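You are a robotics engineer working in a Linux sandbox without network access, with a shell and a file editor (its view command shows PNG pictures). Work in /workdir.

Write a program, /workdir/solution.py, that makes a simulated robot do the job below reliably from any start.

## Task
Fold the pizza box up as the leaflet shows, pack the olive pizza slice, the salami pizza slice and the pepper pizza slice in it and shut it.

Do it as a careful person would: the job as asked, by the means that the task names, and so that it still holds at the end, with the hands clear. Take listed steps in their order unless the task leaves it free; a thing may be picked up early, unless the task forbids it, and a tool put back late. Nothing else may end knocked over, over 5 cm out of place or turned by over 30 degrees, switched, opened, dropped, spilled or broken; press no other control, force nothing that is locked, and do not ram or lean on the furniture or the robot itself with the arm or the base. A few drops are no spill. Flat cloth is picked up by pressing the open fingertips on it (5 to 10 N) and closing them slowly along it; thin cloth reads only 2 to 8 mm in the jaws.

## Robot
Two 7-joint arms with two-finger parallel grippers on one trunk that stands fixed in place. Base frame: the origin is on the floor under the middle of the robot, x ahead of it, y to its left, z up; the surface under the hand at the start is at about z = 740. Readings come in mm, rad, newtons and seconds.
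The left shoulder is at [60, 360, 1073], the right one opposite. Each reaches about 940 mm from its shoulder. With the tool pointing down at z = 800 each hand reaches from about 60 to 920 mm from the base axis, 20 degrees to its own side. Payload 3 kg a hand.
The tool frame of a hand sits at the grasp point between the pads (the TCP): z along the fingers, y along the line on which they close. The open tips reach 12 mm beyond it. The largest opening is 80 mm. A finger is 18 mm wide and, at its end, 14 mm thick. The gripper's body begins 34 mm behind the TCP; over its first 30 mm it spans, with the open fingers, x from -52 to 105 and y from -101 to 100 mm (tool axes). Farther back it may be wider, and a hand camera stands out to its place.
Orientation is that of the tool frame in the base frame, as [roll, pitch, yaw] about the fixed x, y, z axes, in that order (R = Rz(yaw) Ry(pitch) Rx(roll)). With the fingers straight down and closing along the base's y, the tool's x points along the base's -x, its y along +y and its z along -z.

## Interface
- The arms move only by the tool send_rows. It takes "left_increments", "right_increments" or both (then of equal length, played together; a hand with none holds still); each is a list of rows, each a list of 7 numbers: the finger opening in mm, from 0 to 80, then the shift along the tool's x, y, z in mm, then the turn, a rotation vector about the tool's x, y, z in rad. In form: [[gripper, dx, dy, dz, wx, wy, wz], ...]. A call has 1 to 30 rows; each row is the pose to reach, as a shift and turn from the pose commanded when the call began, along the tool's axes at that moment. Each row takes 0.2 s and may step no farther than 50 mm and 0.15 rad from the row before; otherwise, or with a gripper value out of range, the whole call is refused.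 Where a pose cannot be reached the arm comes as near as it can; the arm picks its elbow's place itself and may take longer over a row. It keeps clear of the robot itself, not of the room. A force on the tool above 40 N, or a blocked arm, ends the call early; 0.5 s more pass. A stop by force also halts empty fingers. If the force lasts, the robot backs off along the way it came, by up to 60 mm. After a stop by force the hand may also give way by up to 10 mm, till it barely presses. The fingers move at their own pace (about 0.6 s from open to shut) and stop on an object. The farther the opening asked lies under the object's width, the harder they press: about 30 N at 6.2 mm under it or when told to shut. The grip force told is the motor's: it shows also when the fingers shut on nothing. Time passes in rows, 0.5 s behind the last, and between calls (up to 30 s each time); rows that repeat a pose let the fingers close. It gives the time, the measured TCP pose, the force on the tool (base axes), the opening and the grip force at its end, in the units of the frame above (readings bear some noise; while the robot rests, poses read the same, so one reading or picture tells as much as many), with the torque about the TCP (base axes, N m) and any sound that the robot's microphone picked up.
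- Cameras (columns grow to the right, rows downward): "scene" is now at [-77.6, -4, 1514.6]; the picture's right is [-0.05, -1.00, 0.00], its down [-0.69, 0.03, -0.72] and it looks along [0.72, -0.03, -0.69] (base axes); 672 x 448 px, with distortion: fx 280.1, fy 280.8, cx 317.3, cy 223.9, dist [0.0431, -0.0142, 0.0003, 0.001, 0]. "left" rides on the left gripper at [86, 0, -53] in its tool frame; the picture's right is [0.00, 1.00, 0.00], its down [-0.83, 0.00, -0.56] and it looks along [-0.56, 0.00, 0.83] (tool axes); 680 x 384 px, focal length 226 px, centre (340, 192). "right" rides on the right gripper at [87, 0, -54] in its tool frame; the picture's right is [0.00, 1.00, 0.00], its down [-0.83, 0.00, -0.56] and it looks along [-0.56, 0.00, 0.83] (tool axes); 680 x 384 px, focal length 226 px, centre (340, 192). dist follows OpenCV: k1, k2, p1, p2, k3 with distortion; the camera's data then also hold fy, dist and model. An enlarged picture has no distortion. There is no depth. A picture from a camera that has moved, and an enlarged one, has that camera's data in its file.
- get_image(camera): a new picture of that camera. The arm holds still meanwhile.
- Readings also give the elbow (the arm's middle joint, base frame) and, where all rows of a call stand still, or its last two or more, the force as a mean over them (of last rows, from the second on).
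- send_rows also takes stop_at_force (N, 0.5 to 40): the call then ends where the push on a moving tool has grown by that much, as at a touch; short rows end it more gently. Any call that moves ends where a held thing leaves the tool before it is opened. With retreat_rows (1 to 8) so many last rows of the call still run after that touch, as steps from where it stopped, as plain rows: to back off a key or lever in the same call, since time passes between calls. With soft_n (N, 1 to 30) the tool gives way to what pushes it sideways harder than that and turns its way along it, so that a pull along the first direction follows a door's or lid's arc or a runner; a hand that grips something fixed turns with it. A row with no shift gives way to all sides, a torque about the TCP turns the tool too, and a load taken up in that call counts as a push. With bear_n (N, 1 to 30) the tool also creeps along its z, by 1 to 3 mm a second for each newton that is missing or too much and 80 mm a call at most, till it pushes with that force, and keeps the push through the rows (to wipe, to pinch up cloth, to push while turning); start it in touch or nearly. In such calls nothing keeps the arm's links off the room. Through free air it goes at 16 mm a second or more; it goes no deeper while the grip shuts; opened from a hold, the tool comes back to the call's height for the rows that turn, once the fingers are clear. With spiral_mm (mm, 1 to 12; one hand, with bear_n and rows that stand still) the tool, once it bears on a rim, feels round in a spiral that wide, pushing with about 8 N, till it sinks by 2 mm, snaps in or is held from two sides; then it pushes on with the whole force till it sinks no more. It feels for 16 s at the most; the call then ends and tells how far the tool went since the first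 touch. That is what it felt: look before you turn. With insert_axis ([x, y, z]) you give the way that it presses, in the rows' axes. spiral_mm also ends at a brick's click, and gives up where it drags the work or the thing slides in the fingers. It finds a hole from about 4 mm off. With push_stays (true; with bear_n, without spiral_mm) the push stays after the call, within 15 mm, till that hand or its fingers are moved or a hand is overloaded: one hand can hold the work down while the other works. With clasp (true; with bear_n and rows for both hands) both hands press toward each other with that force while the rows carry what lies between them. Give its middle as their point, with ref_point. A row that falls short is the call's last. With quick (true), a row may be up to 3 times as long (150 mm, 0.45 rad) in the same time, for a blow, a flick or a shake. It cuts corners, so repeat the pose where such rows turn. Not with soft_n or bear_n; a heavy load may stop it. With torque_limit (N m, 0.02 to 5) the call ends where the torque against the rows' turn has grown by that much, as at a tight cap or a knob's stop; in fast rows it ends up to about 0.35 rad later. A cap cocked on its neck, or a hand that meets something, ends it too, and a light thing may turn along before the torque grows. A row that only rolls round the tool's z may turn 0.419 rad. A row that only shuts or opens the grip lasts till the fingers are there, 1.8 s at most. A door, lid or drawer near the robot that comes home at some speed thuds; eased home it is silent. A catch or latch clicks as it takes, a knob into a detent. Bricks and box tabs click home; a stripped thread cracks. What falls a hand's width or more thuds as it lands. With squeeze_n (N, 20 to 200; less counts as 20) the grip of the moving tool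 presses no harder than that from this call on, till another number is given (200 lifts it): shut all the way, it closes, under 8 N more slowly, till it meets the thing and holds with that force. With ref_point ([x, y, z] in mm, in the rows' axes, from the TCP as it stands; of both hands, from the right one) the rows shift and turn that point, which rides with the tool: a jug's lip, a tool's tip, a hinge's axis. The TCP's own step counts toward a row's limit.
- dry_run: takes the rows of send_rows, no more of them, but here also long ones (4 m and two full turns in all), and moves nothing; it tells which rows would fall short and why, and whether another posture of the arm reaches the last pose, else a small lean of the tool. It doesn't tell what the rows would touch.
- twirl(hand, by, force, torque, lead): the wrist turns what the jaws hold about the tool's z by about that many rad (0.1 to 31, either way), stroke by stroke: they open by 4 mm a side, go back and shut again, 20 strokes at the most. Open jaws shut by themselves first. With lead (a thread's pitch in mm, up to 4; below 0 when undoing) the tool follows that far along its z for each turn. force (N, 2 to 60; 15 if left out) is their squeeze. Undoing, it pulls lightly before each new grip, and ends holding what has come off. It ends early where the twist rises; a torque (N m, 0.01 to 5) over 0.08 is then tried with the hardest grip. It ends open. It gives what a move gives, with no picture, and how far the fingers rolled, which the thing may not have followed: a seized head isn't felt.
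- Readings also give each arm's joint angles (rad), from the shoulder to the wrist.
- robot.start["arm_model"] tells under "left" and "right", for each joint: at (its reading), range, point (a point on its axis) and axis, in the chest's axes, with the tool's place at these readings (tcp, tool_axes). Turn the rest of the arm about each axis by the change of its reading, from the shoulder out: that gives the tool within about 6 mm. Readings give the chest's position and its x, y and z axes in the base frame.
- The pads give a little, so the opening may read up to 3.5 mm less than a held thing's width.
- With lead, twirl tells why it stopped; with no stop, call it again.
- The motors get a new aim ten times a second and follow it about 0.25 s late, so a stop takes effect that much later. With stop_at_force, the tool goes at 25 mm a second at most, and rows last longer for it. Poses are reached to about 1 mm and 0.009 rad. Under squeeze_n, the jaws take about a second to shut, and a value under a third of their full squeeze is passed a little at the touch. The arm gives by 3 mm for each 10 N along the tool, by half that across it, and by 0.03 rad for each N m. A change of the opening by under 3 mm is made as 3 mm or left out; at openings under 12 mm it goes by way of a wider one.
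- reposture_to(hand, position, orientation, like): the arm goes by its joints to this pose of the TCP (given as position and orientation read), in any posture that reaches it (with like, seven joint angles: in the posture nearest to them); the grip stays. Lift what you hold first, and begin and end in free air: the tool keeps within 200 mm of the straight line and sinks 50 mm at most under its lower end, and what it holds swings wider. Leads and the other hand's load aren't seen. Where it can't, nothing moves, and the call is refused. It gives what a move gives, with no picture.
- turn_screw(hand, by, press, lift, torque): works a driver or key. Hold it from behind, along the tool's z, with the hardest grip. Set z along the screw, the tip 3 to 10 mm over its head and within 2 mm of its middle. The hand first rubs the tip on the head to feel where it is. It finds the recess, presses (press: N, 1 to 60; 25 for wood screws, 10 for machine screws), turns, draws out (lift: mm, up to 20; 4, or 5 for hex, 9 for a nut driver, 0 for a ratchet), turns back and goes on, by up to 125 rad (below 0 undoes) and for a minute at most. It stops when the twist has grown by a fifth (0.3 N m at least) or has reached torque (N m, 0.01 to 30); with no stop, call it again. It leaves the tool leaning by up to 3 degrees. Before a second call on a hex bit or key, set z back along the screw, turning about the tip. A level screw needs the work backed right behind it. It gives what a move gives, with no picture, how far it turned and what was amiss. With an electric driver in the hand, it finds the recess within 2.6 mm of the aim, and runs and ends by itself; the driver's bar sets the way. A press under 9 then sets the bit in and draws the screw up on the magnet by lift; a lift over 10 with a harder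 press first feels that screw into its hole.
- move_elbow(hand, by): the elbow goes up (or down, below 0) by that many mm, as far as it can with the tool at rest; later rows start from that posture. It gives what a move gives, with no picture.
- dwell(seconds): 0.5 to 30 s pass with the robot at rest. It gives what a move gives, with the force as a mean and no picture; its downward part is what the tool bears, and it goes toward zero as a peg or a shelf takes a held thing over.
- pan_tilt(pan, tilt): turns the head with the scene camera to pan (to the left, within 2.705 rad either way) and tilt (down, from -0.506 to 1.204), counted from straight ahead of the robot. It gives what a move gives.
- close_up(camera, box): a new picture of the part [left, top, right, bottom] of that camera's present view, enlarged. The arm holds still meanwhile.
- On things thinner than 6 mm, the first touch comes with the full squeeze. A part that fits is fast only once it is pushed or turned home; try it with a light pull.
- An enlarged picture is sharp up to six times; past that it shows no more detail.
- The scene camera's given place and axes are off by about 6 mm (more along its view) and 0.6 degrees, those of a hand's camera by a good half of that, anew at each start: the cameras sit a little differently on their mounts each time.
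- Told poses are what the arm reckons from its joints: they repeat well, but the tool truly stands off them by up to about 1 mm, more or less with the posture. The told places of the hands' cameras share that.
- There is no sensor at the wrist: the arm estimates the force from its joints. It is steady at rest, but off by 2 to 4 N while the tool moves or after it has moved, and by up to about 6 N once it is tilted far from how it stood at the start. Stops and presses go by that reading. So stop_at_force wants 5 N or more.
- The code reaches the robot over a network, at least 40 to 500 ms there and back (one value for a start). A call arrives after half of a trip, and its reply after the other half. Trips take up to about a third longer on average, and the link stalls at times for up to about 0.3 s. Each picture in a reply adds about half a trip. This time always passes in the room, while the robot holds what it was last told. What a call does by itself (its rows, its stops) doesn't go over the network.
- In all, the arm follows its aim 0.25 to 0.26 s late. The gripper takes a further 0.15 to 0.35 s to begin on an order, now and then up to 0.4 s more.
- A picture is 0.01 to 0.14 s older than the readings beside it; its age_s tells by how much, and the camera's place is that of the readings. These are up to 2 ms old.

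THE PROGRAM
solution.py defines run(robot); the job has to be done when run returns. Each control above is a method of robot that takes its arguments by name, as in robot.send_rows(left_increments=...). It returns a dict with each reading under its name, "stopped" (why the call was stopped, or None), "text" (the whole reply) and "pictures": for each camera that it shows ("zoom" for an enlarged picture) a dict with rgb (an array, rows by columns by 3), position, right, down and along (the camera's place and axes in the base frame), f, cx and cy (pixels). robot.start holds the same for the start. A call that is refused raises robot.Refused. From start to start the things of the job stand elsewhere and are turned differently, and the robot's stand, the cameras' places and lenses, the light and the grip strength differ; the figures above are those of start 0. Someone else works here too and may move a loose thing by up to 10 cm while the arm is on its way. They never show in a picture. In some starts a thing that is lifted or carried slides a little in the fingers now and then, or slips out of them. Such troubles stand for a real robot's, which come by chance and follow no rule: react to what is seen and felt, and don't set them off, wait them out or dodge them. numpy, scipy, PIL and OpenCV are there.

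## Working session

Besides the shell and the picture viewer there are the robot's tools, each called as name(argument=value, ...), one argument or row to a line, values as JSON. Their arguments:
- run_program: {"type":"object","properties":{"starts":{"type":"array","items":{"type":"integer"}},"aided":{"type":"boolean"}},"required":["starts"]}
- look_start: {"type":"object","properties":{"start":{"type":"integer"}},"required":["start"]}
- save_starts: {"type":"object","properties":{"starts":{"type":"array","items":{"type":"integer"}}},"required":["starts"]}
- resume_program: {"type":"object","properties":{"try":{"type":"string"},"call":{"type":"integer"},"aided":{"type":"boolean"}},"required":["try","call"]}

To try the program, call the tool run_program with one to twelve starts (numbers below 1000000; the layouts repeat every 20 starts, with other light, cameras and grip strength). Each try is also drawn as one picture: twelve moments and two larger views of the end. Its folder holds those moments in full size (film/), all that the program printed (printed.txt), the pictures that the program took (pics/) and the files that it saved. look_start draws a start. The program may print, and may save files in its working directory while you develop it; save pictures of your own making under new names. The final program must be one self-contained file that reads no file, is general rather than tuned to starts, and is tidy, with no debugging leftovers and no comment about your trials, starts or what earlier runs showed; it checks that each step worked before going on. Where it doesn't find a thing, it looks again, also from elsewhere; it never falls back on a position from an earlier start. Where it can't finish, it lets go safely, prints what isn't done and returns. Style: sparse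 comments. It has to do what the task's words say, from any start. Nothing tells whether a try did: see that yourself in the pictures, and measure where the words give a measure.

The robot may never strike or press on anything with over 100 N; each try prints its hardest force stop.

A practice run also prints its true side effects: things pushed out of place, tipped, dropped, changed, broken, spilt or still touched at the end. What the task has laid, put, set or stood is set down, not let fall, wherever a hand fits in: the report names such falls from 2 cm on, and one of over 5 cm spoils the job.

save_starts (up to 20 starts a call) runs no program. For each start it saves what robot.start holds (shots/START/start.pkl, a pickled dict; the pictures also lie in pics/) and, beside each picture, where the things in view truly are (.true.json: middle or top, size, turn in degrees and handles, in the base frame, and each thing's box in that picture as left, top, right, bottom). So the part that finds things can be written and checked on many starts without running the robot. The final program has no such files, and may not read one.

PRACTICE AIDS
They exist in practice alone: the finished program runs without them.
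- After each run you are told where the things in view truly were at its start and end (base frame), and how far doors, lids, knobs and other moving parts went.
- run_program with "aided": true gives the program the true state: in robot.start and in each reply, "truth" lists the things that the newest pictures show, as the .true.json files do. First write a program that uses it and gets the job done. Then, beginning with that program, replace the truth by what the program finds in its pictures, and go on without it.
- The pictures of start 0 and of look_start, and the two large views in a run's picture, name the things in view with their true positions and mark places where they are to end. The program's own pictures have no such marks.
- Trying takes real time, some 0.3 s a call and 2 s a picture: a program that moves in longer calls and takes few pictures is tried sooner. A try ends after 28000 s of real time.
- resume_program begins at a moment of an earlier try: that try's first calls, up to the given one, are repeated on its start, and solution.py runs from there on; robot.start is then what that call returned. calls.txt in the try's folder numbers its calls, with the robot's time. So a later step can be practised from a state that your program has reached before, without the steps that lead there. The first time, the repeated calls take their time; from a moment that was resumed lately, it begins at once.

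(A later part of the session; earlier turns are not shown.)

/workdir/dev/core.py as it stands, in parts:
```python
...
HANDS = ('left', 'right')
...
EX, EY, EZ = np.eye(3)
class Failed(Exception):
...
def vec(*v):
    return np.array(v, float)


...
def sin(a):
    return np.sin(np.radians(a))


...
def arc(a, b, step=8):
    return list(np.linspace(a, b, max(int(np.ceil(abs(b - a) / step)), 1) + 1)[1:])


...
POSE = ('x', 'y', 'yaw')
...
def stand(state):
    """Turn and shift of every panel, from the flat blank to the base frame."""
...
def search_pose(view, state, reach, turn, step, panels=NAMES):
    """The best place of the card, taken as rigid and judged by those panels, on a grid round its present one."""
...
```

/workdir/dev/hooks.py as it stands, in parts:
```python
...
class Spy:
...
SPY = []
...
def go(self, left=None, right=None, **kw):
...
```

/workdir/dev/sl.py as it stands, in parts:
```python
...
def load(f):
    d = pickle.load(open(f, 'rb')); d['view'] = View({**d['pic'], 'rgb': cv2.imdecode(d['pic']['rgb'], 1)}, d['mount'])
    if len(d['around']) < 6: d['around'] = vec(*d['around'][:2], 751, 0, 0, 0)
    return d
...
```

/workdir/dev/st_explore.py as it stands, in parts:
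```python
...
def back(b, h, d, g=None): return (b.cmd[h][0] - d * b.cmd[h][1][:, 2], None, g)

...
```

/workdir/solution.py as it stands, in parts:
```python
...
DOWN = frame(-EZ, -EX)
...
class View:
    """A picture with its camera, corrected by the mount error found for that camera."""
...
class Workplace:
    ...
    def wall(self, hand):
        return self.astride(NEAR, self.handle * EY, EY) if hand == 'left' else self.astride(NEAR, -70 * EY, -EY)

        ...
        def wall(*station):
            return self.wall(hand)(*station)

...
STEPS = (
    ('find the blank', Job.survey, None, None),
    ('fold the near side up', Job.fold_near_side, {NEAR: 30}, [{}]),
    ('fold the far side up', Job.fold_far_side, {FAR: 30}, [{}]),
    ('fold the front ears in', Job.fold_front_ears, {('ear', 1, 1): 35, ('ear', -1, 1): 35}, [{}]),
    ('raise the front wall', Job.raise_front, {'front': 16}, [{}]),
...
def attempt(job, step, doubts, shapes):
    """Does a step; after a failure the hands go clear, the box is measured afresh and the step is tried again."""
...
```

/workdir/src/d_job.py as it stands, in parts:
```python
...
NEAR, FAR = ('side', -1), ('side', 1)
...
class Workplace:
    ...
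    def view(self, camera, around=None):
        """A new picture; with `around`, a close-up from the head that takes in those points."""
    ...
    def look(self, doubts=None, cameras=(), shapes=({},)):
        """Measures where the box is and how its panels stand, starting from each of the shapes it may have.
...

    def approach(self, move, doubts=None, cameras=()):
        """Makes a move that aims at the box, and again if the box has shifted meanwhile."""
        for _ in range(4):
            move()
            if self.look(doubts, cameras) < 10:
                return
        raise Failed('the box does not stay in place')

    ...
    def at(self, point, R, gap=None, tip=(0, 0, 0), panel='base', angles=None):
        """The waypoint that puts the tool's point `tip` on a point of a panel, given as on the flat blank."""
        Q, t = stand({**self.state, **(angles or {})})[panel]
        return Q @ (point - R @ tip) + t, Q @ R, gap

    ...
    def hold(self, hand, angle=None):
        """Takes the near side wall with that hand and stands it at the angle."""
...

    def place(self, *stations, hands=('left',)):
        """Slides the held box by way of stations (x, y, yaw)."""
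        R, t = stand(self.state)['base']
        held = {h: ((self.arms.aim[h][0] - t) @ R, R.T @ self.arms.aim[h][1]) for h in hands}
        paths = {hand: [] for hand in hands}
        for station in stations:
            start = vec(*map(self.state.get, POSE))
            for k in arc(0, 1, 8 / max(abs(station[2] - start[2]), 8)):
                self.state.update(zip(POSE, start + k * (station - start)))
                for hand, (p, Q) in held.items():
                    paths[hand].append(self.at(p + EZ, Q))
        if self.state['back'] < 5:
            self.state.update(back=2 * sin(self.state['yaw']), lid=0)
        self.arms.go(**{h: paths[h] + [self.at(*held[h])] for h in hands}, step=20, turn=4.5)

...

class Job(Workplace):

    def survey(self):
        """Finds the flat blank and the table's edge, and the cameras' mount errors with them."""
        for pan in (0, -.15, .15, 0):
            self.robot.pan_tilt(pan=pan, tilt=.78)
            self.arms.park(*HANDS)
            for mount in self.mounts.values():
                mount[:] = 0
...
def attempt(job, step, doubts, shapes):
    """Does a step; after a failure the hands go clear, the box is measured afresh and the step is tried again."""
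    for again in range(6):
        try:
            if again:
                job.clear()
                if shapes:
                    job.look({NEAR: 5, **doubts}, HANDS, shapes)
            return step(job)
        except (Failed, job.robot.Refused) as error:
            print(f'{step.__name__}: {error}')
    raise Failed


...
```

```bash
cd /workdir && python3 - <<'EOF'
p='src/d_job.py'; s=open(p).read()
old=s[s.index("    def place(self, *stations"):s.index("class Job(Workplace):")]
new='''    def place(self, goal, hands=('left',)):
        """Slides the held box to (x, y, yaw)."""
        R, t = stand(self.state)['base']
        held = {h: ((self.arms.aim[h][0] - t) @ R, R.T @ self.arms.aim[h][1]) for h in hands}
        paths = {hand: [] for hand in hands}
        start = vec(*map(self.state.get, POSE))
        for k in arc(0, 1, 8 / max(abs(goal[2] - start[2]), 8)):
            self.state.update(zip(POSE, start + k * (goal - start)))
            for hand, (p, Q) in held.items():
                paths[hand].append(self.at(p + EZ, Q))
        if self.state['back'] < 5:
            self.state.update(back=2 * sin(self.state['yaw']), lid=0)
        self.arms.go(**{h: paths[h] + [self.at(*held[h])] for h in hands}, step=20, turn=4.5)

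    def bring(self, x, y, yaw):
        """Has the box stand at that place, moved there by the left hand.

        If the hanging lid catches on the table's edge, the card pries the jaws apart; the box then goes back.
        """
        for _ in range(4):
            s = self.state
            if np.hypot(s['x'] - x, s['y'] - y) < 12 and abs(s['yaw'] - yaw) < 4:
                return
            self.hold('left')
            start, goal, gap = vec(*map(self.state.get, POSE)), vec(x, y, yaw), self.arms.gap('left')
            if abs(yaw - start[2]) > 30 and start[1] > self.tray_side - 240:
                start = vec(min(start[0], x + 40), self.tray_side - 250, start[2])
                self.place(start)
            for k in (.5, 1) if yaw - start[2] > 60 else (1,):
                self.place(start + k * (goal - start))
                if self.arms.gap('left') > gap + 2:
                    self.place(start)
                    break
            self.look()
        raise Failed('the box does not follow the hand')


'''
s=s.replace(old,new)
old='''    def approach(self, move'''
new='''    def find_again(self, doubts, shapes):
        """Measures the box afresh; if it is not near its last place, the whole table is searched."""
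        try:
            self.look(doubts, HANDS, shapes)
        except Failed:
            self.state = search_pose(self.view('scene'), {**self.state, 'x': 690, 'y': -90}, 280, 60, 8)
            self.look(doubts, HANDS, shapes)

    def approach(self, move'''
assert s.count(old)==1; s=s.replace(old,new)
old="job.look({NEAR: 5, **doubts}, HANDS, shapes)"; assert s.count(old)==1
s=s.replace(old,"job.find_again({NEAR: 5, **doubts}, shapes)")
open(p,'w').write(s)
EOF
grep -n "self.place(\|\.place(" src/*.py dev/hooks.py | cut -c1-200; diff bak/src094/d_job.py src/d_job.py
```

```text
src/d_job.py:196:                self.place(start)
src/d_job.py:198:                self.place(start + k * (goal - start))
src/d_job.py:200:                    self.place(start)
src/d_job.py:500:        self.place((self.state['x'], self.state['y'], -12), hands=HANDS)
dev/hooks.py:114:        self.hold('left'); SHOULDER['left'] = sh; self.place((old['x'] + 88, old['y'] - 45, old['yaw'] + 10)); self.let_go(); self.state.update(old); SPY[0].say('SHOVED', loud=True)
88a89,96
>     def find_again(self, doubts, shapes):
>         """Measures the box afresh; if it is not near its last place, the whole table is searched."""
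>         try:
>             self.look(doubts, HANDS, shapes)
>         except Failed:
>             self.state = search_pose(self.view('scene'), {**self.state, 'x': 690, 'y': -90}, 280, 60, 8)
>             self.look(doubts, HANDS, shapes)
> 
161,162c169,170
<     def place(self, *stations, hands=('left',)):
<         """Slides the held box by way of stations (x, y, yaw)."""
---
>     def place(self, goal, hands=('left',)):
>         """Slides the held box to (x, y, yaw)."""
166,171c174,178
<         for station in stations:
<             start = vec(*map(self.state.get, POSE))
<             for k in arc(0, 1, 8 / max(abs(station[2] - start[2]), 8)):
<                 self.state.update(zip(POSE, start + k * (station - start)))
<                 for hand, (p, Q) in held.items():
<                     paths[hand].append(self.at(p + EZ, Q))
---
>         start = vec(*map(self.state.get, POSE))
>         for k in arc(0, 1, 8 / max(abs(goal[2] - start[2]), 8)):
>             self.state.update(zip(POSE, start + k * (goal - start)))
>             for hand, (p, Q) in held.items():
>                 paths[hand].append(self.at(p + EZ, Q))
177,178c184,188
<         """Has the box stand at that place, moved there by the left hand."""
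<         for _ in range(3):
---
>         """Has the box stand at that place, moved there by the left hand.
> 
>         If the hanging lid catches on the table's edge, the card pries the jaws apart; the box then goes back.
>         """
>         for _ in range(4):
183,186c193,201
<             s = self.state
<             room = min(s['y'], self.tray_side - 250)
<             cramped = abs(s['yaw'] - yaw) > 30 and s['y'] > room + 10
<             self.place(*[(min(s['x'], x + 40), room, s['yaw'])] * int(cramped), (x, y, yaw))
---
>             start, goal, gap = vec(*map(self.state.get, POSE)), vec(x, y, yaw), self.arms.gap('left')
>             if abs(yaw - start[2]) > 30 and start[1] > self.tray_side - 240:
>                 start = vec(min(start[0], x + 40), self.tray_side - 250, start[2])
>                 self.place(start)
>             for k in (.5, 1) if yaw - start[2] > 60 else (1,):
>                 self.place(start + k * (goal - start))
>                 if self.arms.gap('left') > gap + 2:
>                     self.place(start)
>                     break
802c817
<                     job.look({NEAR: 5, **doubts}, HANDS, shapes)
---
>                     job.find_again({NEAR: 5, **doubts}, shapes)
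```

```bash
cd /workdir && cat > dev/t51.py <<'EOF'
# usage: t51.py MODE  (appends a test run() to a dev build)
import sys, subprocess
mode = sys.argv[1]
subprocess.run(['python3', 'dev/build.py', 'fold_front_ears:raise_front+', '2'], check=True)
open('solution.py', 'a').write(f'''
MODE = {mode!r}
def run(robot):
    robot = Spy(robot); job = Job(robot); SPY.append(robot); JOB.append(job)
    d = pickle.load(open('/workdir/runs/096_start51017/ck_fold_far_side.pkl', 'rb')); aim = d.pop('aim'); wide = d.pop('wide')
    job.__dict__.update(d); job.wide = View(wide, job.mounts['scene'])
    job.state['ear', 1, 1] = 78
    start = vec(*map(job.state.get, POSE))
    if MODE == 'caught':
        job.state.update(x=660, y=-170, yaw=0, back=0, lid=0)
        job.arms.aim['left'] = job.wall('left')(70, 0, 39)
        job.place(start); print('gap', job.arms.gap('left')); job.look()
    if MODE == 'flung':
        job.state.update(x=660, y=-170, yaw=0, back=0, lid=0); job.state[NEAR] = 58; job.holder = None
        job.arms.aim['left'] = job.arms.aim['left'][0], DOWN, 36
    if MODE.startswith('induce'):
        job.arms.aim['left'] = job.wall('left')(70, 0, 39)
        _place = job.place; n = [0]
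        def place(goal, **k):
            n[0] += 1
            if n[0] == 1:
                _place(vec(612, -170, -75)); goal = vec(float(MODE[6:]), -170, -40)
            _place(goal, **k); print('place', vec(*goal), job.arms.gap('left'), job.arms.reading['left_wrist_torque'], job.arms.reading['left_ft_force'])
        job.place = place
    for name in STAGES[:1]:
        t0 = time.process_time()
        attempt(job, *[p[1:] for p in STEPS if p[1].__name__ == name][0]); print('==', name, time.process_time() - t0)
''')
EOF
python3 dev/t51.py caught && tail -3 solution.py
```

```text
    for name in STAGES[:1]:
        t0 = time.process_time()
        attempt(job, *[p[1:] for p in STEPS if p[1].__name__ == name][0]); print('==', name, time.process_time() - t0)
```

resume_program(
  try="095_start51017",
  call=55,
  aided=true,
)

```text
start 51017: the program ran to its end; ended at 185 s after 19 calls; force stops 0; side effects: pizza box right side is still touched; picture: runs/098_start51017/film.png
truly, at the start (base frame, mm): pizza box middle [706.0, 4.0, 741.0], turned -175.0 degrees; olive pizza slice middle [743.0, 392.0, 753.0], turned -142.0 degrees; pizza box inside top [706.0, 2.0, 743.0], turned -175.0 degrees; salami pizza slice middle [798.0, 329.0, 753.0], turned -139.0 degrees; pepper pizza slice middle [853.0, 265.0, 753.0], turned -136.0 degrees; pizza box right back ear middle [591.0, -139.0, 741.0], turned to 0.0 degrees (shut 90.0, open 0.0); pizza box right side middle [580.0, -7.0, 741.0], turned to 0.0 degrees (shut 90.0, open 0.0); pizza box right lid wing middle [612.0, -268.0, 741.0], turned to 0.0 degrees (shut 90.0, open 0.0); pizza box back wall middle [718.0, -128.0, 741.0], turned to -0.0 degrees (shut 90.0, open 0.0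); pizza box lid middle [729.0, -255.0, 741.0], turned to 0.0 degrees (shut 90.0, open 0.0); pizza box right front ear middle [568.0, 125.0, 741.0], turned to -0.0 degrees (shut 90.0, open 0.0); pizza box inner wall middle [690.0, 192.0, 741.0], turned to 0.0 degrees (shut 90.0, open 0.0); pizza box wall top middle [692.0, 164.0, 741.0], turned to -0.0 degrees (shut 90.0, open 0.0); pizza box left back ear middle [844.0, -116.0, 741.0], turned to 0.0 degrees (shut 90.0, open 0.0); pizza tray middle [798.0, 329.0, 745.0], turned -139.0 degrees; pizza box lid flap middle [740.0, -377.0, 741.0], turned to 0.0 degrees (shut 90.0, open 0.0)
truly, at the end (base frame, mm): pizza box middle [663.0, -175.0, 742.0], turned 179.0 degrees; olive pizza slice middle [743.0, 392.0, 753.0], turned -142.0 degrees; pizza box inside top [663.0, -177.0, 743.0], turned 179.0 degrees; salami pizza slice middle [798.0, 329.0, 753.0], turned -139.0 degrees; pepper pizza slice middle [853.0, 265.0, 753.0], turned -136.0 degrees; pizza box right back ear middle [559.0, -305.0, 767.0], turned to 0.0 degrees (shut 90.0, open 0.0); pizza box right side middle [560.0, -174.0, 768.0], turned to 87.2 degrees (shut 90.0, open 0.0); pizza box right front ear middle [591.0, -65.0, 769.0], turned to 78.5 degrees (shut 90.0, open 0.0); pizza box back wall middle [661.0, -307.0, 742.0], turned to 0.1 degrees (shut 90.0, open 0.0); pizza box front wall middle [665.0, -43.0, 742.0], turned to 0.0 degrees (shut 90.0, open 0.0); pizza box wall top middle [665.0, -14.0, 742.0], turned to 0.4 degrees (shut 90.0, open 0.0); pizza box inner wall middle [666.0, 15.0, 743.0], turned to 0.2 degrees (shut 90.0, open 0.0); pizza box left front ear middle [740.0, -67.0, 770.0], turned to 77.9 degrees (shut 90.0, open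 0.0); pizza box right lid wing middle [542.0, -436.0, 742.0], turned to 0.0 degrees (shut 90.0, open 0.0); pizza box lid middle [660.0, -434.0, 742.0], turned to -0.0 degrees (shut 90.0, open 0.0); pizza box left side middle [767.0, -176.0, 767.0], turned to 84.4 degrees (shut 90.0, open 0.0)
truly, parts that move: pizza box right back ear turns from 90 (shut) to 0 (open) degrees: 0 at the start, 0 to 0 on the way, 0 at the end; pizza box right side turns from 90 (shut) to 0 (open) degrees: 0 at the start, 0 to 87.4 on the way, 87.2 at the end; pizza box right lid wing turns from 90 (shut) to 0 (open) degrees: 0 at the start, 0 to 0 on the way, 0 at the end; pizza box back wall turns from 90 (shut) to 0 (open) degrees: -0 at the start, -3.3 to 0.4 on the way, 0.1 at the end; pizza box lid turns from 90 (shut) to 0 (open) degrees: 0 at the start, -2.5 to 0 on the way, -0 at the end; pizza box right front ear turns from 90 (shut) to 0 (open) degrees: -0 at the start, -0 to 146.3 on the way, 78.5 at the end; pizza box inner wall turns from 90 (shut) to 0 (open) degrees: 0 at the start, 0 to 0.2 on the way, 0.2 at the end; pizza box wall top turns from 90 (shut) to 0 (open) degrees: -0 at the start, -0 to 0.4 on the way, 0.4 at the end
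gap 2.8
L1 run (630,-172,-89) d=(-1.1,0.1,-0.3) tilt=0 ok=0.88 n=1 back=-4/-3 flap=-3 sn=70/70 sf=84/84 wf=4 efF=78/78 efB=-15/-14 0.7s 
L2 bring (660,-173,-1) d=(1.3,-1.3,-0.1) tilt=0 ok=1.00 n=1 sn=70/70 sf=85/84 efF=78/78 efB=-15/-14 0.5s 
L3 approach (662,-176,-1) d=(1.1,-0.6,0.1) tilt=0 ok=0.95 n=1 sn=59/60 sf=86/84 efF=77/78 efB=-15/-14 3.6s 
L4 fold_ear (664,-176,-1) d=(1.3,-1.0,0.0) tilt=0 ok=0.91 n=2 sn=88/87 enF=79/78 sf=85/84 efF=77/78 efB=-14 0.7s 
== fold_front_ears 4.892992658000001
```

```bash
cd /workdir && python3 dev/t51.py flung && grep -c flung solution.py
```

```text
2
```

resume_program(
  try="095_start51017",
  call=61,
  aided=true,
)

```text
start 51017: the program ran to its end; ended at 258 s after 39 calls; force stops 0; side effects: pizza box right side is still touched; picture: runs/099_start51017/film.png
truly, at the start (base frame, mm): pizza box middle [706.0, 4.0, 741.0], turned -175.0 degrees; olive pizza slice middle [743.0, 392.0, 753.0], turned -142.0 degrees; pizza box inside top [706.0, 2.0, 743.0], turned -175.0 degrees; salami pizza slice middle [798.0, 329.0, 753.0], turned -139.0 degrees; pepper pizza slice middle [853.0, 265.0, 753.0], turned -136.0 degrees; pizza box right back ear middle [591.0, -139.0, 741.0], turned to 0.0 degrees (shut 90.0, open 0.0); pizza box right side middle [580.0, -7.0, 741.0], turned to 0.0 degrees (shut 90.0, open 0.0); pizza box right lid wing middle [612.0, -268.0, 741.0], turned to 0.0 degrees (shut 90.0, open 0.0); pizza box back wall middle [718.0, -128.0, 741.0], turned to -0.0 degrees (shut 90.0, open 0.0); pizza box lid middle [729.0, -255.0, 741.0], turned to 0.0 degrees (shut 90.0, open 0.0); pizza box right front ear middle [568.0, 125.0, 741.0], turned to -0.0 degrees (shut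 90.0, open 0.0); pizza box inner wall middle [690.0, 192.0, 741.0], turned to 0.0 degrees (shut 90.0, open 0.0); pizza box wall top middle [692.0, 164.0, 741.0], turned to -0.0 degrees (shut 90.0, open 0.0); pizza box left back ear middle [844.0, -116.0, 741.0], turned to 0.0 degrees (shut 90.0, open 0.0); pizza tray middle [798.0, 329.0, 745.0], turned -139.0 degrees; pizza box lid flap middle [740.0, -377.0, 741.0], turned to 0.0 degrees (shut 90.0, open 0.0)
truly, at the end (base frame, mm): pizza box middle [662.0, -167.0, 742.0], turned -180.0 degrees; olive pizza slice middle [743.0, 392.0, 753.0], turned -142.0 degrees; pizza box inside top [662.0, -169.0, 743.0], turned -180.0 degrees; salami pizza slice middle [798.0, 329.0, 753.0], turned -139.0 degrees; pepper pizza slice middle [853.0, 265.0, 753.0], turned -136.0 degrees; pizza box right back ear middle [560.0, -299.0, 767.0], turned to -0.0 degrees (shut 90.0, open 0.0); pizza box right side middle [560.0, -167.0, 767.0], turned to 87.4 degrees (shut 90.0, open 0.0); pizza box right front ear middle [588.0, -58.0, 769.0], turned to 77.8 degrees (shut 90.0, open 0.0); pizza box back wall middle [663.0, -299.0, 742.0], turned to 0.1 degrees (shut 90.0, open 0.0); pizza box front wall middle [662.0, -35.0, 742.0], turned to 0.0 degrees (shut 90.0, open 0.0); pizza box wall top middle [662.0, -6.0, 742.0], turned to 0.9 degrees (shut 90.0, open 0.0); pizza box inner wall middle [662.0, 23.0, 743.0], turned to 1.0 degrees (shut 90.0, open 0.0); pizza box left front ear middle [738.0, -57.0, 770.0], turned to 77.6 degrees (shut 90.0, open 0.0); pizza box right lid wing middle [545.0, -430.0, 742.0], turned to 0.0 degrees (shut 90.0, open 0.0); pizza box lid middle [663.0, -426.0, 742.0], turned to -0.0 degrees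 (shut 90.0, open 0.0); pizza box left side middle [767.0, -167.0, 767.0], turned to 84.0 degrees (shut 90.0, open 0.0)
truly, parts that move: pizza box right back ear turns from 90 (shut) to 0 (open) degrees: 0 at the start, 0 to 0 on the way, -0 at the end; pizza box right side turns from 90 (shut) to 0 (open) degrees: 0 at the start, 0 to 87.6 on the way, 87.4 at the end; pizza box right lid wing turns from 90 (shut) to 0 (open) degrees: 0 at the start, 0 to 0 on the way, 0 at the end; pizza box back wall turns from 90 (shut) to 0 (open) degrees: -0 at the start, -3.6 to 0.3 on the way, 0.1 at the end; pizza box lid turns from 90 (shut) to 0 (open) degrees: 0 at the start, -2.5 to 0 on the way, -0 at the end; pizza box right front ear turns from 90 (shut) to 0 (open) degrees: -0 at the start, -3.9 to 146.1 on the way, 77.8 at the end; pizza box inner wall turns from 90 (shut) to 0 (open) degrees: 0 at the start, 0 to 1.1 on the way, 1 at the end; pizza box wall top turns from 90 (shut) to 0 (open) degrees: -0 at the start, -0 to 0.9 on the way, 0.9 at the end
L1 approach (660,-170,0) d=(40.0,-249.0,7.0) tilt=0 ok=0.35 n=4 sn=58/58 enF=-1/-4 sf=84 wf=4/1 efF=78 efB=-15/-10 8.5s LOST
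fold_front_ears: the box is not seen as it should be
FAIL1 n=6 ([620.0, 79.0, 742.0], 173.0, 0) sn=58 enF=-4 efB=-10
L2 find_again (660,-170,0) d=(40.0,-249.0,7.0) tilt=0 ok=0.29 n=6 sn=58/58 enF=-1/-4 sf=84 wf=4/1 efF=78/78 efB=-15 20.3s LOST
L3 find_again (620,77,-7) d=(-0.3,-1.6,-0.3) tilt=0 ok=0.88 n=3 sn=59/58 enF=-3/-4 sf=82 efF=77/78 efB=-12 6.4s 
L4 approach (620,77,-7) d=(0.4,-2.3,-0.4) tilt=0 ok=1.00 n=1 sn=59/58 enF=-3/-4 sf=83/84 efF=77/78 efB=-12/-10 3.1s 
L5 bring (661,-169,-0) d=(0.8,-1.6,-0.0) tilt=0 ok=0.98 n=1 sn=59/59 enF=-3/-4 sf=84/84 efF=77/78 efB=-11/-10 0.3s 
L6 approach (662,-168,-0) d=(1.2,-1.6,-0.0) tilt=0 ok=0.95 n=1 sn=59/59 enF=-4/-4 sf=85/84 efF=77/78 efB=-11/-10 3.2s 
L7 fold_ear (663,-168,-0) d=(1.4,-1.2,-0.2) tilt=0 ok=0.91 n=2 sn=88/87 enF=78/78 sf=85/84 efF=77/78 efB=-10 0.7s 
== fold_front_ears 51.382741081
```

```bash
cd /workdir && python3 dev/t51.py induce592 && grep -c induce solution.py
```

```text
2
```

resume_program(
  try="095_start51017",
  call=54,
  aided=true,
)

```text
start 51017: the program ran to its end; ended at 187 s after 22 calls; force stops 0; side effects: pizza box right side is still touched; picture: runs/100_start51017/film.png
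truly, at the start (base frame, mm): pizza box middle [706.0, 4.0, 741.0], turned -175.0 degrees; olive pizza slice middle [743.0, 392.0, 753.0], turned -142.0 degrees; pizza box inside top [706.0, 2.0, 743.0], turned -175.0 degrees; salami pizza slice middle [798.0, 329.0, 753.0], turned -139.0 degrees; pepper pizza slice middle [853.0, 265.0, 753.0], turned -136.0 degrees; pizza box right back ear middle [591.0, -139.0, 741.0], turned to 0.0 degrees (shut 90.0, open 0.0); pizza box right side middle [580.0, -7.0, 741.0], turned to 0.0 degrees (shut 90.0, open 0.0); pizza box right lid wing middle [612.0, -268.0, 741.0], turned to 0.0 degrees (shut 90.0, open 0.0); pizza box back wall middle [718.0, -128.0, 741.0], turned to -0.0 degrees (shut 90.0, open 0.0); pizza box lid middle [729.0, -255.0, 741.0], turned to 0.0 degrees (shut 90.0, open 0.0); pizza box right front ear middle [568.0, 125.0, 741.0], turned to -0.0 degrees (shut 90.0, open 0.0); pizza box inner wall middle [690.0, 192.0, 741.0], turned to 0.0 degrees (shut 90.0, open 0.0); pizza box wall top middle [692.0, 164.0, 741.0], turned to -0.0 degrees (shut 90.0, open 0.0); pizza box left back ear middle [844.0, -116.0, 741.0], turned to 0.0 degrees (shut 90.0, open 0.0); pizza tray middle [798.0, 329.0, 745.0], turned -139.0 degrees; pizza box lid flap middle [740.0, -377.0, 741.0], turned to 0.0 degrees (shut 90.0, open 0.0)
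truly, at the end (base frame, mm): pizza box middle [663.0, -172.0, 742.0], turned 180.0 degrees; olive pizza slice middle [743.0, 392.0, 753.0], turned -142.0 degrees; pizza box inside top [663.0, -173.0, 744.0], turned 180.0 degrees; salami pizza slice middle [798.0, 329.0, 753.0], turned -139.0 degrees; pepper pizza slice middle [853.0, 265.0, 753.0], turned -136.0 degrees; pizza box right back ear middle [559.0, -303.0, 768.0], turned to 0.0 degrees (shut 90.0, open 0.0); pizza box right side middle [560.0, -171.0, 768.0], turned to 87.5 degrees (shut 90.0, open 0.0); pizza box right front ear middle [589.0, -62.0, 769.0], turned to 77.9 degrees (shut 90.0, open 0.0); pizza box back wall middle [662.0, -304.0, 742.0], turned to 0.0 degrees (shut 90.0, open 0.0); pizza box front wall middle [664.0, -39.0, 742.0], turned to 0.0 degrees (shut 90.0, open 0.0); pizza box wall top middle [664.0, -11.0, 742.0], turned to 0.6 degrees (shut 90.0, open 0.0); pizza box inner wall middle [664.0, 18.0, 743.0], turned to 0.2 degrees (shut 90.0, open 0.0); pizza box left front ear middle [739.0, -63.0, 770.0], turned to 77.9 degrees (shut 90.0, open 0.0); pizza box right lid wing middle [544.0, -434.0, 742.0], turned to 0.0 degrees (shut 90.0, open 0.0); pizza box lid middle [661.0, -431.0, 742.0], turned to -0.0 degrees (shut 90.0, open 0.0); pizza box left side middle [767.0, -172.0, 767.0], turned to 84.4 degrees (shut 90.0, open 0.0)
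truly, parts that move: pizza box right back ear turns from 90 (shut) to 0 (open) degrees: 0 at the start, 0 to 0 on the way, 0 at the end; pizza box right side turns from 90 (shut) to 0 (open) degrees: 0 at the start, 0 to 87.5 on the way, 87.5 at the end; pizza box right lid wing turns from 90 (shut) to 0 (open) degrees: 0 at the start, 0 to 0 on the way, 0 at the end; pizza box back wall turns from 90 (shut) to 0 (open) degrees: -0 at the start, -3.9 to 0.3 on the way, 0 at the end; pizza box lid turns from 90 (shut) to 0 (open) degrees: 0 at the start, -2.2 to 0 on the way, -0 at the end; pizza box right front ear turns from 90 (shut) to 0 (open) degrees: -0 at the start, -0 to 146.2 on the way, 77.9 at the end; pizza box inner wall turns from 90 (shut) to 0 (open) degrees: 0 at the start, 0 to 0.2 on the way, 0.2 at the end; pizza box wall top turns from 90 (shut) to 0 (open) degrees: -0 at the start, -0 to 0.6 on the way, 0.6 at the end
place [ 592. -170.  -40.] 3.4 [-0.25, 0.11, -0.41] [-2.0, 2.3, 3.2]
place [ 660. -170.    0.] 16.4 [0.0, 0.24, -1.67] [-6.0, 5.5, 5.5]
place [ 630.8 -170.2  -90.1] 2.8 [-0.07, -0.02, -0.08] [-1.7, 1.1, 2.4]
L1 bring (629,-170,-90) d=(-0.5,0.9,0.3) tilt=0 ok=0.88 n=1 back=-4/-4 flap=-3 sn=70/70 sf=84/84 wf=4 efF=78/78 efB=-15/-14 0.6s 
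place [ 644.7 -170.1  -44.8] 2.8 [0.0, -0.09, -0.02] [-1.0, -1.1, 1.1]
place [ 660. -170.    0.] 2.8 [0.0, 0.08, -0.05] [0.8, -1.0, 1.2]
L2 bring (661,-172,-1) d=(0.8,-1.5,-0.6) tilt=0 ok=1.00 n=1 sn=70/70 sf=85/84 efF=78/78 efB=-15/-14 0.4s 
L3 approach (662,-173,-1) d=(1.4,-1.5,-0.6) tilt=0 ok=0.95 n=1 sn=59/60 sf=86/84 efF=77/78 efB=-15/-14 3.6s 
L4 fold_ear (664,-173,-1) d=(0.6,-1.0,-0.6) tilt=0 ok=0.93 n=2 sn=89/88 enF=78/78 sf=85/84 efF=78/78 efB=-14 0.8s 
== fold_front_ears 5.599308671
```

```bash
cd /workdir && python3 dev/build.py final && awk '{ if (length($0) > 125) print FILENAME": "FNR": "length($0) }' solution.py; grep -n "probe\|open(\|pickle\|truth" solution.py; python3 -m pyflakes solution.py 2>/dev/null; cp solution.py bak/final101.py && rm -rf bak/src101 && cp -r src bak/src101 && md5sum solution.py && wc -l solution.py
```

```text
691874cd0f42aafe3b3f787eb9c6ed23  solution.py
1445 solution.py
```

run_program(
  starts=[53219,54300,55401,56503,57604,62017],
)

```text
start 53219: the program ran to its end; ended at 555 s after 251 calls; force stops 0; side effects: none; picture: runs/101_start53219/film.png
truly, at the start (base frame, mm): pizza box middle [646.0, -117.0, 741.0], turned 171.0 degrees; olive pizza slice middle [774.0, 328.0, 753.0], turned 120.0 degrees; pizza box inside top [646.0, -119.0, 743.0], turned 171.0 degrees; salami pizza slice middle [704.0, 282.0, 753.0], turned 123.0 degrees; pepper pizza slice middle [633.0, 235.0, 753.0], turned 126.0 degrees; tea towel middle [382.0, 750.0, 853.0], its own corners [[496.0, 917.0, 851.0], [491.0, 915.0, 853.0], [493.0, 908.0, 854.0], [492.0, 903.0, 856.0]], 26% lying open; pizza box right side middle [520.0, -96.0, 741.0], turned to -0.0 degrees (shut 90.0, open 0.0); pizza box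 right back ear middle [499.0, -226.0, 741.0], turned to 0.0 degrees (shut 90.0, open 0.0); pizza box back wall middle [624.0, -247.0, 741.0], turned to -0.0 degrees (shut 90.0, open 0.0); pizza box right front ear middle [542.0, 35.0, 741.0], turned to -0.0 degrees (shut 90.0, open 0.0); pizza box front wall middle [667.0, 14.0, 741.0], turned to -0.0 degrees (shut 90.0, open 0.0); pizza box right lid wing middle [487.0, -357.0, 741.0], turned to 0.0 degrees (shut 90.0, open 0.0); pizza box left side middle [771.0, -138.0, 741.0], turned to 0.0 degrees (shut 90.0, open 0.0); pizza box wall top middle [672.0, 42.0, 741.0], turned to -0.0 degrees (shut 90.0, open 0.0); pizza box lid middle [604.0, -373.0, 741.0], turned to 0.0 degrees (shut 90.0, open 0.0); pizza box left back ear middle [750.0, -268.0, 741.0], turned to 0.0 degrees (shut 90.0, open 0.0)
truly, at the end (base frame, mm): pizza box middle [685.0, -43.0, 741.0], turned 90.0 degrees; olive pizza slice middle [624.0, -45.0, 752.0], turned 91.0 degrees; salami pizza slice middle [720.0, -82.0, 752.0], turned -179.0 degrees; pepper pizza slice middle [716.0, -2.0, 752.0], turned -179.0 degrees; pizza tray middle [704.0, 282.0, 745.0], turned 123.0 degrees; pizza box right back ear middle [582.0, 30.0, 767.0], turned to 90.0 degrees (shut 90.0, open 0.0); pizza box right lid wing middle [684.0, 55.0, 772.0], turned to 87.8 degrees (shut 90.0, open 0.0); pizza box right side middle [685.0, 59.0, 767.0], turned to 89.2 degrees (shut 90.0, open 0.0)
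truly, parts that move: pizza box right side turns from 90 (shut) to 0 (open) degrees: -0 at the start, -0 to 90 on the way, 89.2 at the end; pizza box right back ear turns from 90 (shut) to 0 (open) degrees: 0 at the start, 0 to 150.7 on the way, 90 at the end; pizza box back wall turns from 90 (shut) to 0 (open) degrees: -0 at the start, -3.8 to 90.4 on the way, 90.4 at the end; pizza box right front ear turns from 90 (shut) to 0 (open) degrees: -0 at the start, -0.3 to 146 on the way, 89.6 at the end; pizza box front wall turns from 90 (shut) to 0 (open) degrees: -0 at the start, -0.8 to 90.7 on the way, 89.4 at the end; pizza box right lid wing turns from 90 (shut) to 0 (open) degrees: 0 at the start, 0 to 93.8 on the way, 87.8 at the end; pizza box left side turns from 90 (shut) to 0 (open) degrees: 0 at the start, 0 to 149.8 on the way, 89.2 at the end; pizza box wall top turns from 90 (shut) to 0 (open) degrees: -0 at the start, -0 to 96.5 on the way, 89.2 at the end
The box is folded, packed and shut.

start 54300: the program ran to its end; ended at 654 s after 256 calls; force stops 0; side effects: none; picture: runs/101_start54300/film.png
truly, at the start (base frame, mm): pizza box middle [696.0, -176.0, 741.0], turned -169.0 degrees; olive pizza slice middle [666.0, 205.0, 753.0], turned -103.0 degrees; pizza box inside top [697.0, -178.0, 743.0], turned -169.0 degrees; salami pizza slice middle [748.0, 191.0, 753.0], turned -100.0 degrees; pepper pizza slice middle [831.0, 177.0, 753.0], turned -97.0 degrees; pizza box right back ear middle [596.0, -330.0, 741.0], turned to 0.0 degrees (shut 90.0, open 0.0); pizza box right side middle [572.0, -200.0, 741.0], turned to 0.0 degrees (shut 90.0, open 0.0); pizza tray middle [748.0, 191.0, 745.0], turned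 -100.0 degrees; pizza box back wall middle [721.0, -306.0, 741.0], turned to -0.0 degrees (shut 90.0, open 0.0); pizza box right lid wing middle [630.0, -456.0, 741.0], turned to 0.0 degrees (shut 90.0, open 0.0); pizza box right front ear middle [547.0, -70.0, 741.0], turned to -0.0 degrees (shut 90.0, open 0.0); pizza box inner wall middle [661.0, 10.0, 741.0], turned to 0.0 degrees (shut 90.0, open 0.0); pizza box lid middle [745.0, -431.0, 741.0], turned to 0.0 degrees (shut 90.0, open 0.0); pizza box wall top middle [666.0, -18.0, 741.0], turned to -0.0 degrees (shut 90.0, open 0.0); pizza box front wall middle [672.0, -46.0, 741.0], turned to -0.0 degrees (shut 90.0, open 0.0); pizza box left back ear middle [846.0, -282.0, 741.0], turned to 0.0 degrees (shut 90.0, open 0.0)
truly, at the end (base frame, mm): pizza box middle [693.0, -45.0, 741.0], turned 91.0 degrees; olive pizza slice middle [637.0, -47.0, 752.0], turned -89.0 degrees; salami pizza slice middle [727.0, -86.0, 752.0], turned 1.0 degrees; pepper pizza slice middle [726.0, -6.0, 752.0], turned 1.0 degrees; pizza box right back ear middle [589.0, 27.0, 767.0], turned to 90.0 degrees (shut 90.0, open 0.0); pizza tray middle [748.0, 191.0, 745.0], turned -100.0 degrees; tea towel middle [382.0, 700.0, 853.0], its own corners [[496.0, 867.0, 851.0], [491.0, 865.0, 853.0], [493.0, 858.0, 854.0], [492.0, 853.0, 856.0]], 26% lying open
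truly, parts that move: pizza box right back ear turns from 90 (shut) to 0 (open) degrees: 0 at the start, 0 to 151.1 on the way, 90 at the end; pizza box right side turns from 90 (shut) to 0 (open) degrees: 0 at the start, 0 to 90.1 on the way, 89.2 at the end; pizza box back wall turns from 90 (shut) to 0 (open) degrees: -0 at the start, -3.7 to 90.5 on the way, 90.5 at the end; pizza box right lid wing turns from 90 (shut) to 0 (open) degrees: 0 at the start, 0 to 94.5 on the way, 87.8 at the end; pizza box right front ear turns from 90 (shut) to 0 (open) degrees: -0 at the start, -0.5 to 146.1 on the way, 89.6 at the end; pizza box inner wall turns from 90 (shut) to 0 (open) degrees: 0 at the start, 0 to 102.7 on the way, 89.5 at the end; pizza box lid turns from 90 (shut) to 0 (open) degrees: 0 at the start, -2.1 to 89.7 on the way, 89.7 at the end; pizza box wall top turns from 90 (shut) to 0 (open) degrees: -0 at the start, -0 to 96.2 on the way, 89.7 at the end
The box is folded, packed and shut.

start 55401: the program ran to its end; ended at 670 s after 261 calls; force stops 0; side effects: none; picture: runs/101_start55401/film.png
truly, at the start (base frame, mm): pizza box middle [719.0, -122.0, 741.0], turned -176.0 degrees; olive pizza slice middle [859.0, 282.0, 753.0], turned 123.0 degrees; pizza box inside top [719.0, -123.0, 743.0], turned -176.0 degrees; salami pizza slice middle [791.0, 232.0, 753.0], turned 126.0 degrees; pepper pizza slice middle [723.0, 183.0, 753.0], turned 129.0 degrees; pizza box right side middle [592.0, -130.0, 741.0], turned to 0.0 degrees (shut 90.0, open 0.0); pizza box right back ear middle [601.0, -262.0, 741.0], turned to 0.0 degrees (shut 90.0, open 0.0); pizza box right front ear middle [583.0, 2.0, 741.0],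 turned to -0.0 degrees (shut 90.0, open 0.0); pizza box back wall middle [728.0, -254.0, 741.0], turned to -0.0 degrees (shut 90.0, open 0.0); pizza box front wall middle [710.0, 10.0, 741.0], turned to -0.0 degrees (shut 90.0, open 0.0); pizza box wall top middle [708.0, 39.0, 741.0], turned to -0.0 degrees (shut 90.0, open 0.0); pizza box inner wall middle [706.0, 67.0, 741.0], turned to 0.0 degrees (shut 90.0, open 0.0); pizza box right lid wing middle [620.0, -392.0, 741.0], turned to 0.0 degrees (shut 90.0, open 0.0); pizza box left side middle [846.0, -113.0, 741.0], turned to 0.0 degrees (shut 90.0, open 0.0); pizza tray middle [791.0, 232.0, 745.0], turned 126.0 degrees; pizza box lid middle [737.0, -380.0, 741.0], turned to 0.0 degrees (shut 90.0, open 0.0)
truly, at the end (base frame, mm): pizza box middle [692.0, -48.0, 741.0], turned 89.0 degrees; olive pizza slice middle [635.0, -46.0, 752.0], turned 89.0 degrees; salami pizza slice middle [723.0, -90.0, 752.0], turned 179.0 degrees; pepper pizza slice middle [725.0, -10.0, 752.0], turned 179.0 degrees; pizza box right back ear middle [590.0, 27.0, 767.0], turned to 90.0 degrees (shut 90.0, open 0.0); tea towel middle [382.0, 700.0, 853.0], its own corners [[496.0, 867.0, 851.0], [491.0, 865.0, 853.0], [492.0, 858.0, 854.0], [492.0, 854.0, 856.0]], 26% lying open; pizza box left lid wing middle [690.0, -146.0, 772.0], turned to 87.8 degrees (shut 90.0, open 0.0)
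truly, parts that move: pizza box right side turns from 90 (shut) to 0 (open) degrees: 0 at the start, 0 to 90.1 on the way, 89.2 at the end; pizza box right back ear turns from 90 (shut) to 0 (open) degrees: 0 at the start, 0 to 151.4 on the way, 90 at the end; pizza box right front ear turns from 90 (shut) to 0 (open) degrees: -0 at the start, -0.7 to 145.8 on the way, 89.6 at the end; pizza box back wall turns from 90 (shut) to 0 (open) degrees: -0 at the start, -4 to 90.4 on the way, 90.4 at the end; pizza box front wall turns from 90 (shut) to 0 (open) degrees: -0 at the start, -1.3 to 90.8 on the way, 89.4 at the end; pizza box wall top turns from 90 (shut) to 0 (open) degrees: -0 at the start, -0 to 97.4 on the way, 88.3 at the end; pizza box inner wall turns from 90 (shut) to 0 (open) degrees: 0 at the start, 0 to 103.4 on the way, 90.9 at the end; pizza box right lid wing turns from 90 (shut) to 0 (open) degrees: 0 at the start, 0 to 94.1 on the way, 87.8 at the end
The box is folded, packed and shut.

start 56503: the program ran to its end; ended at 674 s after 259 calls; force stops 0; side effects: none; picture: runs/101_start56503/film.png
truly, at the start (base frame, mm): pizza box middle [677.0, 12.0, 741.0], turned 164.0 degrees; olive pizza slice middle [768.0, 314.0, 753.0], turned 67.0 degrees; pizza box inside top [676.0, 11.0, 743.0], turned 164.0 degrees; salami pizza slice middle [689.0, 342.0, 753.0], turned 70.0 degrees; pepper pizza slice middle [610.0, 371.0, 753.0], turned 73.0 degrees; pizza box right back ear middle [518.0, -79.0, 741.0], turned to 0.0 degrees (shut 90.0, open 0.0); pizza box right side middle [554.0, 48.0, 741.0], turned to 0.0 degrees (shut 90.0, open 0.0); pizza box right lid wing middle [491.0, -207.0, 741.0], turned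 to 0.0 degrees (shut 90.0, open 0.0); pizza box back wall middle [640.0, -115.0, 741.0], turned to -0.0 degrees (shut 90.0, open 0.0); pizza box lid middle [604.0, -237.0, 741.0], turned to 0.0 degrees (shut 90.0, open 0.0); pizza box right front ear middle [591.0, 175.0, 741.0], turned to -0.0 degrees (shut 90.0, open 0.0); pizza tray middle [689.0, 342.0, 745.0], turned 70.0 degrees; pizza box left back ear middle [762.0, -150.0, 741.0], turned to 0.0 degrees (shut 90.0, open 0.0); pizza box front wall middle [713.0, 139.0, 741.0], turned to -0.0 degrees (shut 90.0, open 0.0); pizza box lid flap middle [570.0, -354.0, 741.0], turned to 0.0 degrees (shut 90.0, open 0.0); pizza box left side middle [799.0, -23.0, 741.0], turned to 0.0 degrees (shut 90.0, open 0.0)
truly, at the end (base frame, mm): pizza box middle [691.0, -45.0, 741.0], turned 91.0 degrees; olive pizza slice middle [633.0, -46.0, 752.0], turned 91.0 degrees; salami pizza slice middle [725.0, -85.0, 752.0], turned -179.0 degrees; pepper pizza slice middle [722.0, -5.0, 752.0], turned -179.0 degrees; pizza tray middle [689.0, 342.0, 745.0], turned 70.0 degrees; pizza box right back ear middle [586.0, 27.0, 767.0], turned to 90.0 degrees (shut 90.0, open 0.0)
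truly, parts that move: pizza box right back ear turns from 90 (shut) to 0 (open) degrees: 0 at the start, -0.4 to 151.1 on the way, 90 at the end; pizza box right side turns from 90 (shut) to 0 (open) degrees: 0 at the start, 0 to 90 on the way, 89.2 at the end; pizza box right lid wing turns from 90 (shut) to 0 (open) degrees: 0 at the start, 0 to 94.6 on the way, 87.8 at the end; pizza box back wall turns from 90 (shut) to 0 (open) degrees: -0 at the start, -4.1 to 90.5 on the way, 90.5 at the end; pizza box lid turns from 90 (shut) to 0 (open) degrees: 0 at the start, -2.2 to 89.7 on the way, 89.7 at the end; pizza box right front ear turns from 90 (shut) to 0 (open) degrees: -0 at the start, -0.5 to 145.9 on the way, 89.6 at the end; pizza box left back ear turns from 90 (shut) to 0 (open) degrees: 0 at the start, -34 to 150.8 on the way, 90 at the end; pizza box front wall turns from 90 (shut) to 0 (open) degrees: -0 at the start, -0.1 to 90.7 on the way, 89.4 at the end
The box is folded, packed and shut.

start 57604: the program ran to its end; ended at 584 s after 265 calls; force stops 0; side effects: none; picture: runs/101_start57604/film.png
truly, at the start (base frame, mm): pizza box middle [702.0, -37.0, 741.0], turned 172.0 degrees; olive pizza slice middle [778.0, 302.0, 753.0], turned 3.0 degrees; pizza box inside top [702.0, -39.0, 743.0], turned 172.0 degrees; salami pizza slice middle [769.0, 385.0, 753.0], turned 6.0 degrees; pepper pizza slice middle [760.0, 469.0, 753.0], turned 9.0 degrees; pizza box back wall middle [683.0, -168.0, 741.0], turned to -0.0 degrees (shut 90.0, open 0.0); pizza box right back ear middle [557.0, -149.0, 741.0], turned to 0.0 degrees (shut 90.0, open 0.0); pizza box right side middle [576.0, -19.0, 741.0], turned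 to 0.0 degrees (shut 90.0, open 0.0); pizza box lid middle [665.0, -293.0, 741.0], turned to 0.0 degrees (shut 90.0, open 0.0); pizza box right lid wing middle [548.0, -280.0, 741.0], turned to 0.0 degrees (shut 90.0, open 0.0); pizza box left back ear middle [809.0, -185.0, 741.0], turned to 0.0 degrees (shut 90.0, open 0.0); pizza box left side middle [828.0, -55.0, 741.0], turned to 0.0 degrees (shut 90.0, open 0.0); pizza box left lid wing middle [780.0, -314.0, 741.0], turned to 0.0 degrees (shut 90.0, open 0.0); pizza tray middle [769.0, 385.0, 745.0], turned 6.0 degrees; pizza box front wall middle [721.0, 94.0, 741.0], turned to -0.0 degrees (shut 90.0, open 0.0); pizza box right front ear middle [595.0, 112.0, 741.0], turned to -0.0 degrees (shut 90.0, open 0.0)
truly, at the end (base frame, mm): pizza box middle [709.0, -43.0, 741.0], turned 91.0 degrees; olive pizza slice middle [650.0, -43.0, 752.0], turned -89.0 degrees; salami pizza slice middle [740.0, -83.0, 752.0], turned 1.0 degrees; pepper pizza slice middle [741.0, -3.0, 752.0], turned 1.0 degrees; pizza tray middle [769.0, 385.0, 745.0], turned 6.0 degrees; pizza box right back ear middle [605.0, 29.0, 767.0], turned to 90.0 degrees (shut 90.0, open 0.0)
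truly, parts that move: pizza box back wall turns from 90 (shut) to 0 (open) degrees: -0 at the start, -4 to 90.4 on the way, 90.4 at the end; pizza box right back ear turns from 90 (shut) to 0 (open) degrees: 0 at the start, 0 to 151 on the way, 90 at the end; pizza box right side turns from 90 (shut) to 0 (open) degrees: 0 at the start, 0 to 89.9 on the way, 89.2 at the end; pizza box lid turns from 90 (shut) to 0 (open) degrees: 0 at the start, -2.4 to 90 on the way, 90 at the end; pizza box right lid wing turns from 90 (shut) to 0 (open) degrees: 0 at the start, 0 to 94.9 on the way, 87.8 at the end; pizza box left back ear turns from 90 (shut) to 0 (open) degrees: 0 at the start, -32.1 to 150.8 on the way, 90 at the end; pizza box left side turns from 90 (shut) to 0 (open) degrees: 0 at the start, 0 to 149.7 on the way, 89.5 at the end; pizza box left lid wing turns from 90 (shut) to 0 (open) degrees: 0 at the start, 0 to 95.6 on the way, 87.9 at the end
The box is folded, packed and shut.

start 62017: the program ran to its end; ended at 577 s after 256 calls; force stops 0; side effects: none; picture: runs/101_start62017/film.png
truly, at the start (base frame, mm): pizza box middle [706.0, 4.0, 741.0], turned -175.0 degrees; olive pizza slice middle [743.0, 393.0, 753.0], turned -142.0 degrees; pizza box inside top [706.0, 2.0, 743.0], turned -175.0 degrees; salami pizza slice middle [798.0, 329.0, 753.0], turned -139.0 degrees; pepper pizza slice middle [853.0, 266.0, 753.0], turned -136.0 degrees; pizza box right back ear middle [591.0, -138.0, 741.0], turned to 0.0 degrees (shut 90.0, open 0.0); pizza box right lid wing middle [613.0, -268.0, 741.0], turned to 0.0 degrees (shut 90.0, open 0.0); pizza box back wall middle [718.0, -128.0, 741.0], turned to -0.0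 degrees (shut 90.0, open 0.0); pizza box lid middle [729.0, -254.0, 741.0], turned to 0.0 degrees (shut 90.0, open 0.0); pizza box right side middle [580.0, -7.0, 741.0], turned to 0.0 degrees (shut 90.0, open 0.0); pizza box inner wall middle [690.0, 193.0, 741.0], turned to 0.0 degrees (shut 90.0, open 0.0); pizza box left back ear middle [844.0, -116.0, 741.0], turned to 0.0 degrees (shut 90.0, open 0.0); pizza box left lid wing middle [846.0, -247.0, 741.0], turned to 0.0 degrees (shut 90.0, open 0.0); pizza box lid flap middle [740.0, -376.0, 741.0], turned to 0.0 degrees (shut 90.0, open 0.0); pizza box right front ear middle [568.0, 125.0, 741.0], turned to -0.0 degrees (shut 90.0, open 0.0); pizza tray middle [798.0, 329.0, 745.0], turned -139.0 degrees
truly, at the end (base frame, mm): pizza box middle [715.0, -46.0, 741.0], turned 90.0 degrees; olive pizza slice middle [657.0, -49.0, 752.0], turned 91.0 degrees; salami pizza slice middle [746.0, -86.0, 752.0], turned -180.0 degrees; pepper pizza slice middle [746.0, -7.0, 752.0], turned -180.0 degrees; pizza box right back ear middle [612.0, 27.0, 767.0], turned to 90.0 degrees (shut 90.0, open 0.0); pizza tray middle [798.0, 329.0, 745.0], turned -139.0 degrees
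truly, parts that move: pizza box right back ear turns from 90 (shut) to 0 (open) degrees: 0 at the start, -0.1 to 150.9 on the way, 90 at the end; pizza box right lid wing turns from 90 (shut) to 0 (open) degrees: 0 at the start, 0 to 94.1 on the way, 87.8 at the end; pizza box back wall turns from 90 (shut) to 0 (open) degrees: -0 at the start, -4.1 to 90.5 on the way, 90.5 at the end; pizza box lid turns from 90 (shut) to 0 (open) degrees: 0 at the start, -2.3 to 89.7 on the way, 89.7 at the end; pizza box right side turns from 90 (shut) to 0 (open) degrees: 0 at the start, 0 to 89.7 on the way, 89.2 at the end; pizza box inner wall turns from 90 (shut) to 0 (open) degrees: 0 at the start, 0 to 104.1 on the way, 89.6 at the end; pizza box left back ear turns from 90 (shut) to 0 (open) degrees: 0 at the start, -31 to 151.3 on the way, 90 at the end; pizza box left lid wing turns from 90 (shut) to 0 (open) degrees: 0 at the start, 0 to 94.2 on the way, 87.8 at the end
The box is folded, packed and shut.
```

```bash
cd /workdir; ls runs/101_start53219/film; python3 - <<'EOF'
from PIL import Image
import glob
runs=sorted(glob.glob('runs/101_*'))
ims=[]
for r in runs:
    im=Image.open(r+'/film.png').convert('RGB'); W,H=im.size
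    if not ims: print(W,H)
    ims.append(im)
EOF
ls dev
```

```text
00_0s.png
01_16s.png
02_45s.png
03_72s.png
04_101s.png
05_130s.png
06_180s.png
07_231s.png
08_296s.png
09_378s.png
10_467s.png
11_555s.png
1280 1000
build.py
cal0.py
cfg.py
core.py
e1.py
e2.py
e3.py
e4.py
e5.py
e6.py
e7.py
ev.py
go.sh
grip.py
held.py
hooks.py
kin.py
lib.py
main.py
marks.py
mk.sh
mont.py
off.py
probe_touch.py
rl.py
shape.py
sl.py
slv.py
st.py
st_explore.py
t1.py
t2.py
t3.py
t4.py
t5.py
t51.py
t6.py
t7.py
t8.py
util.py
```

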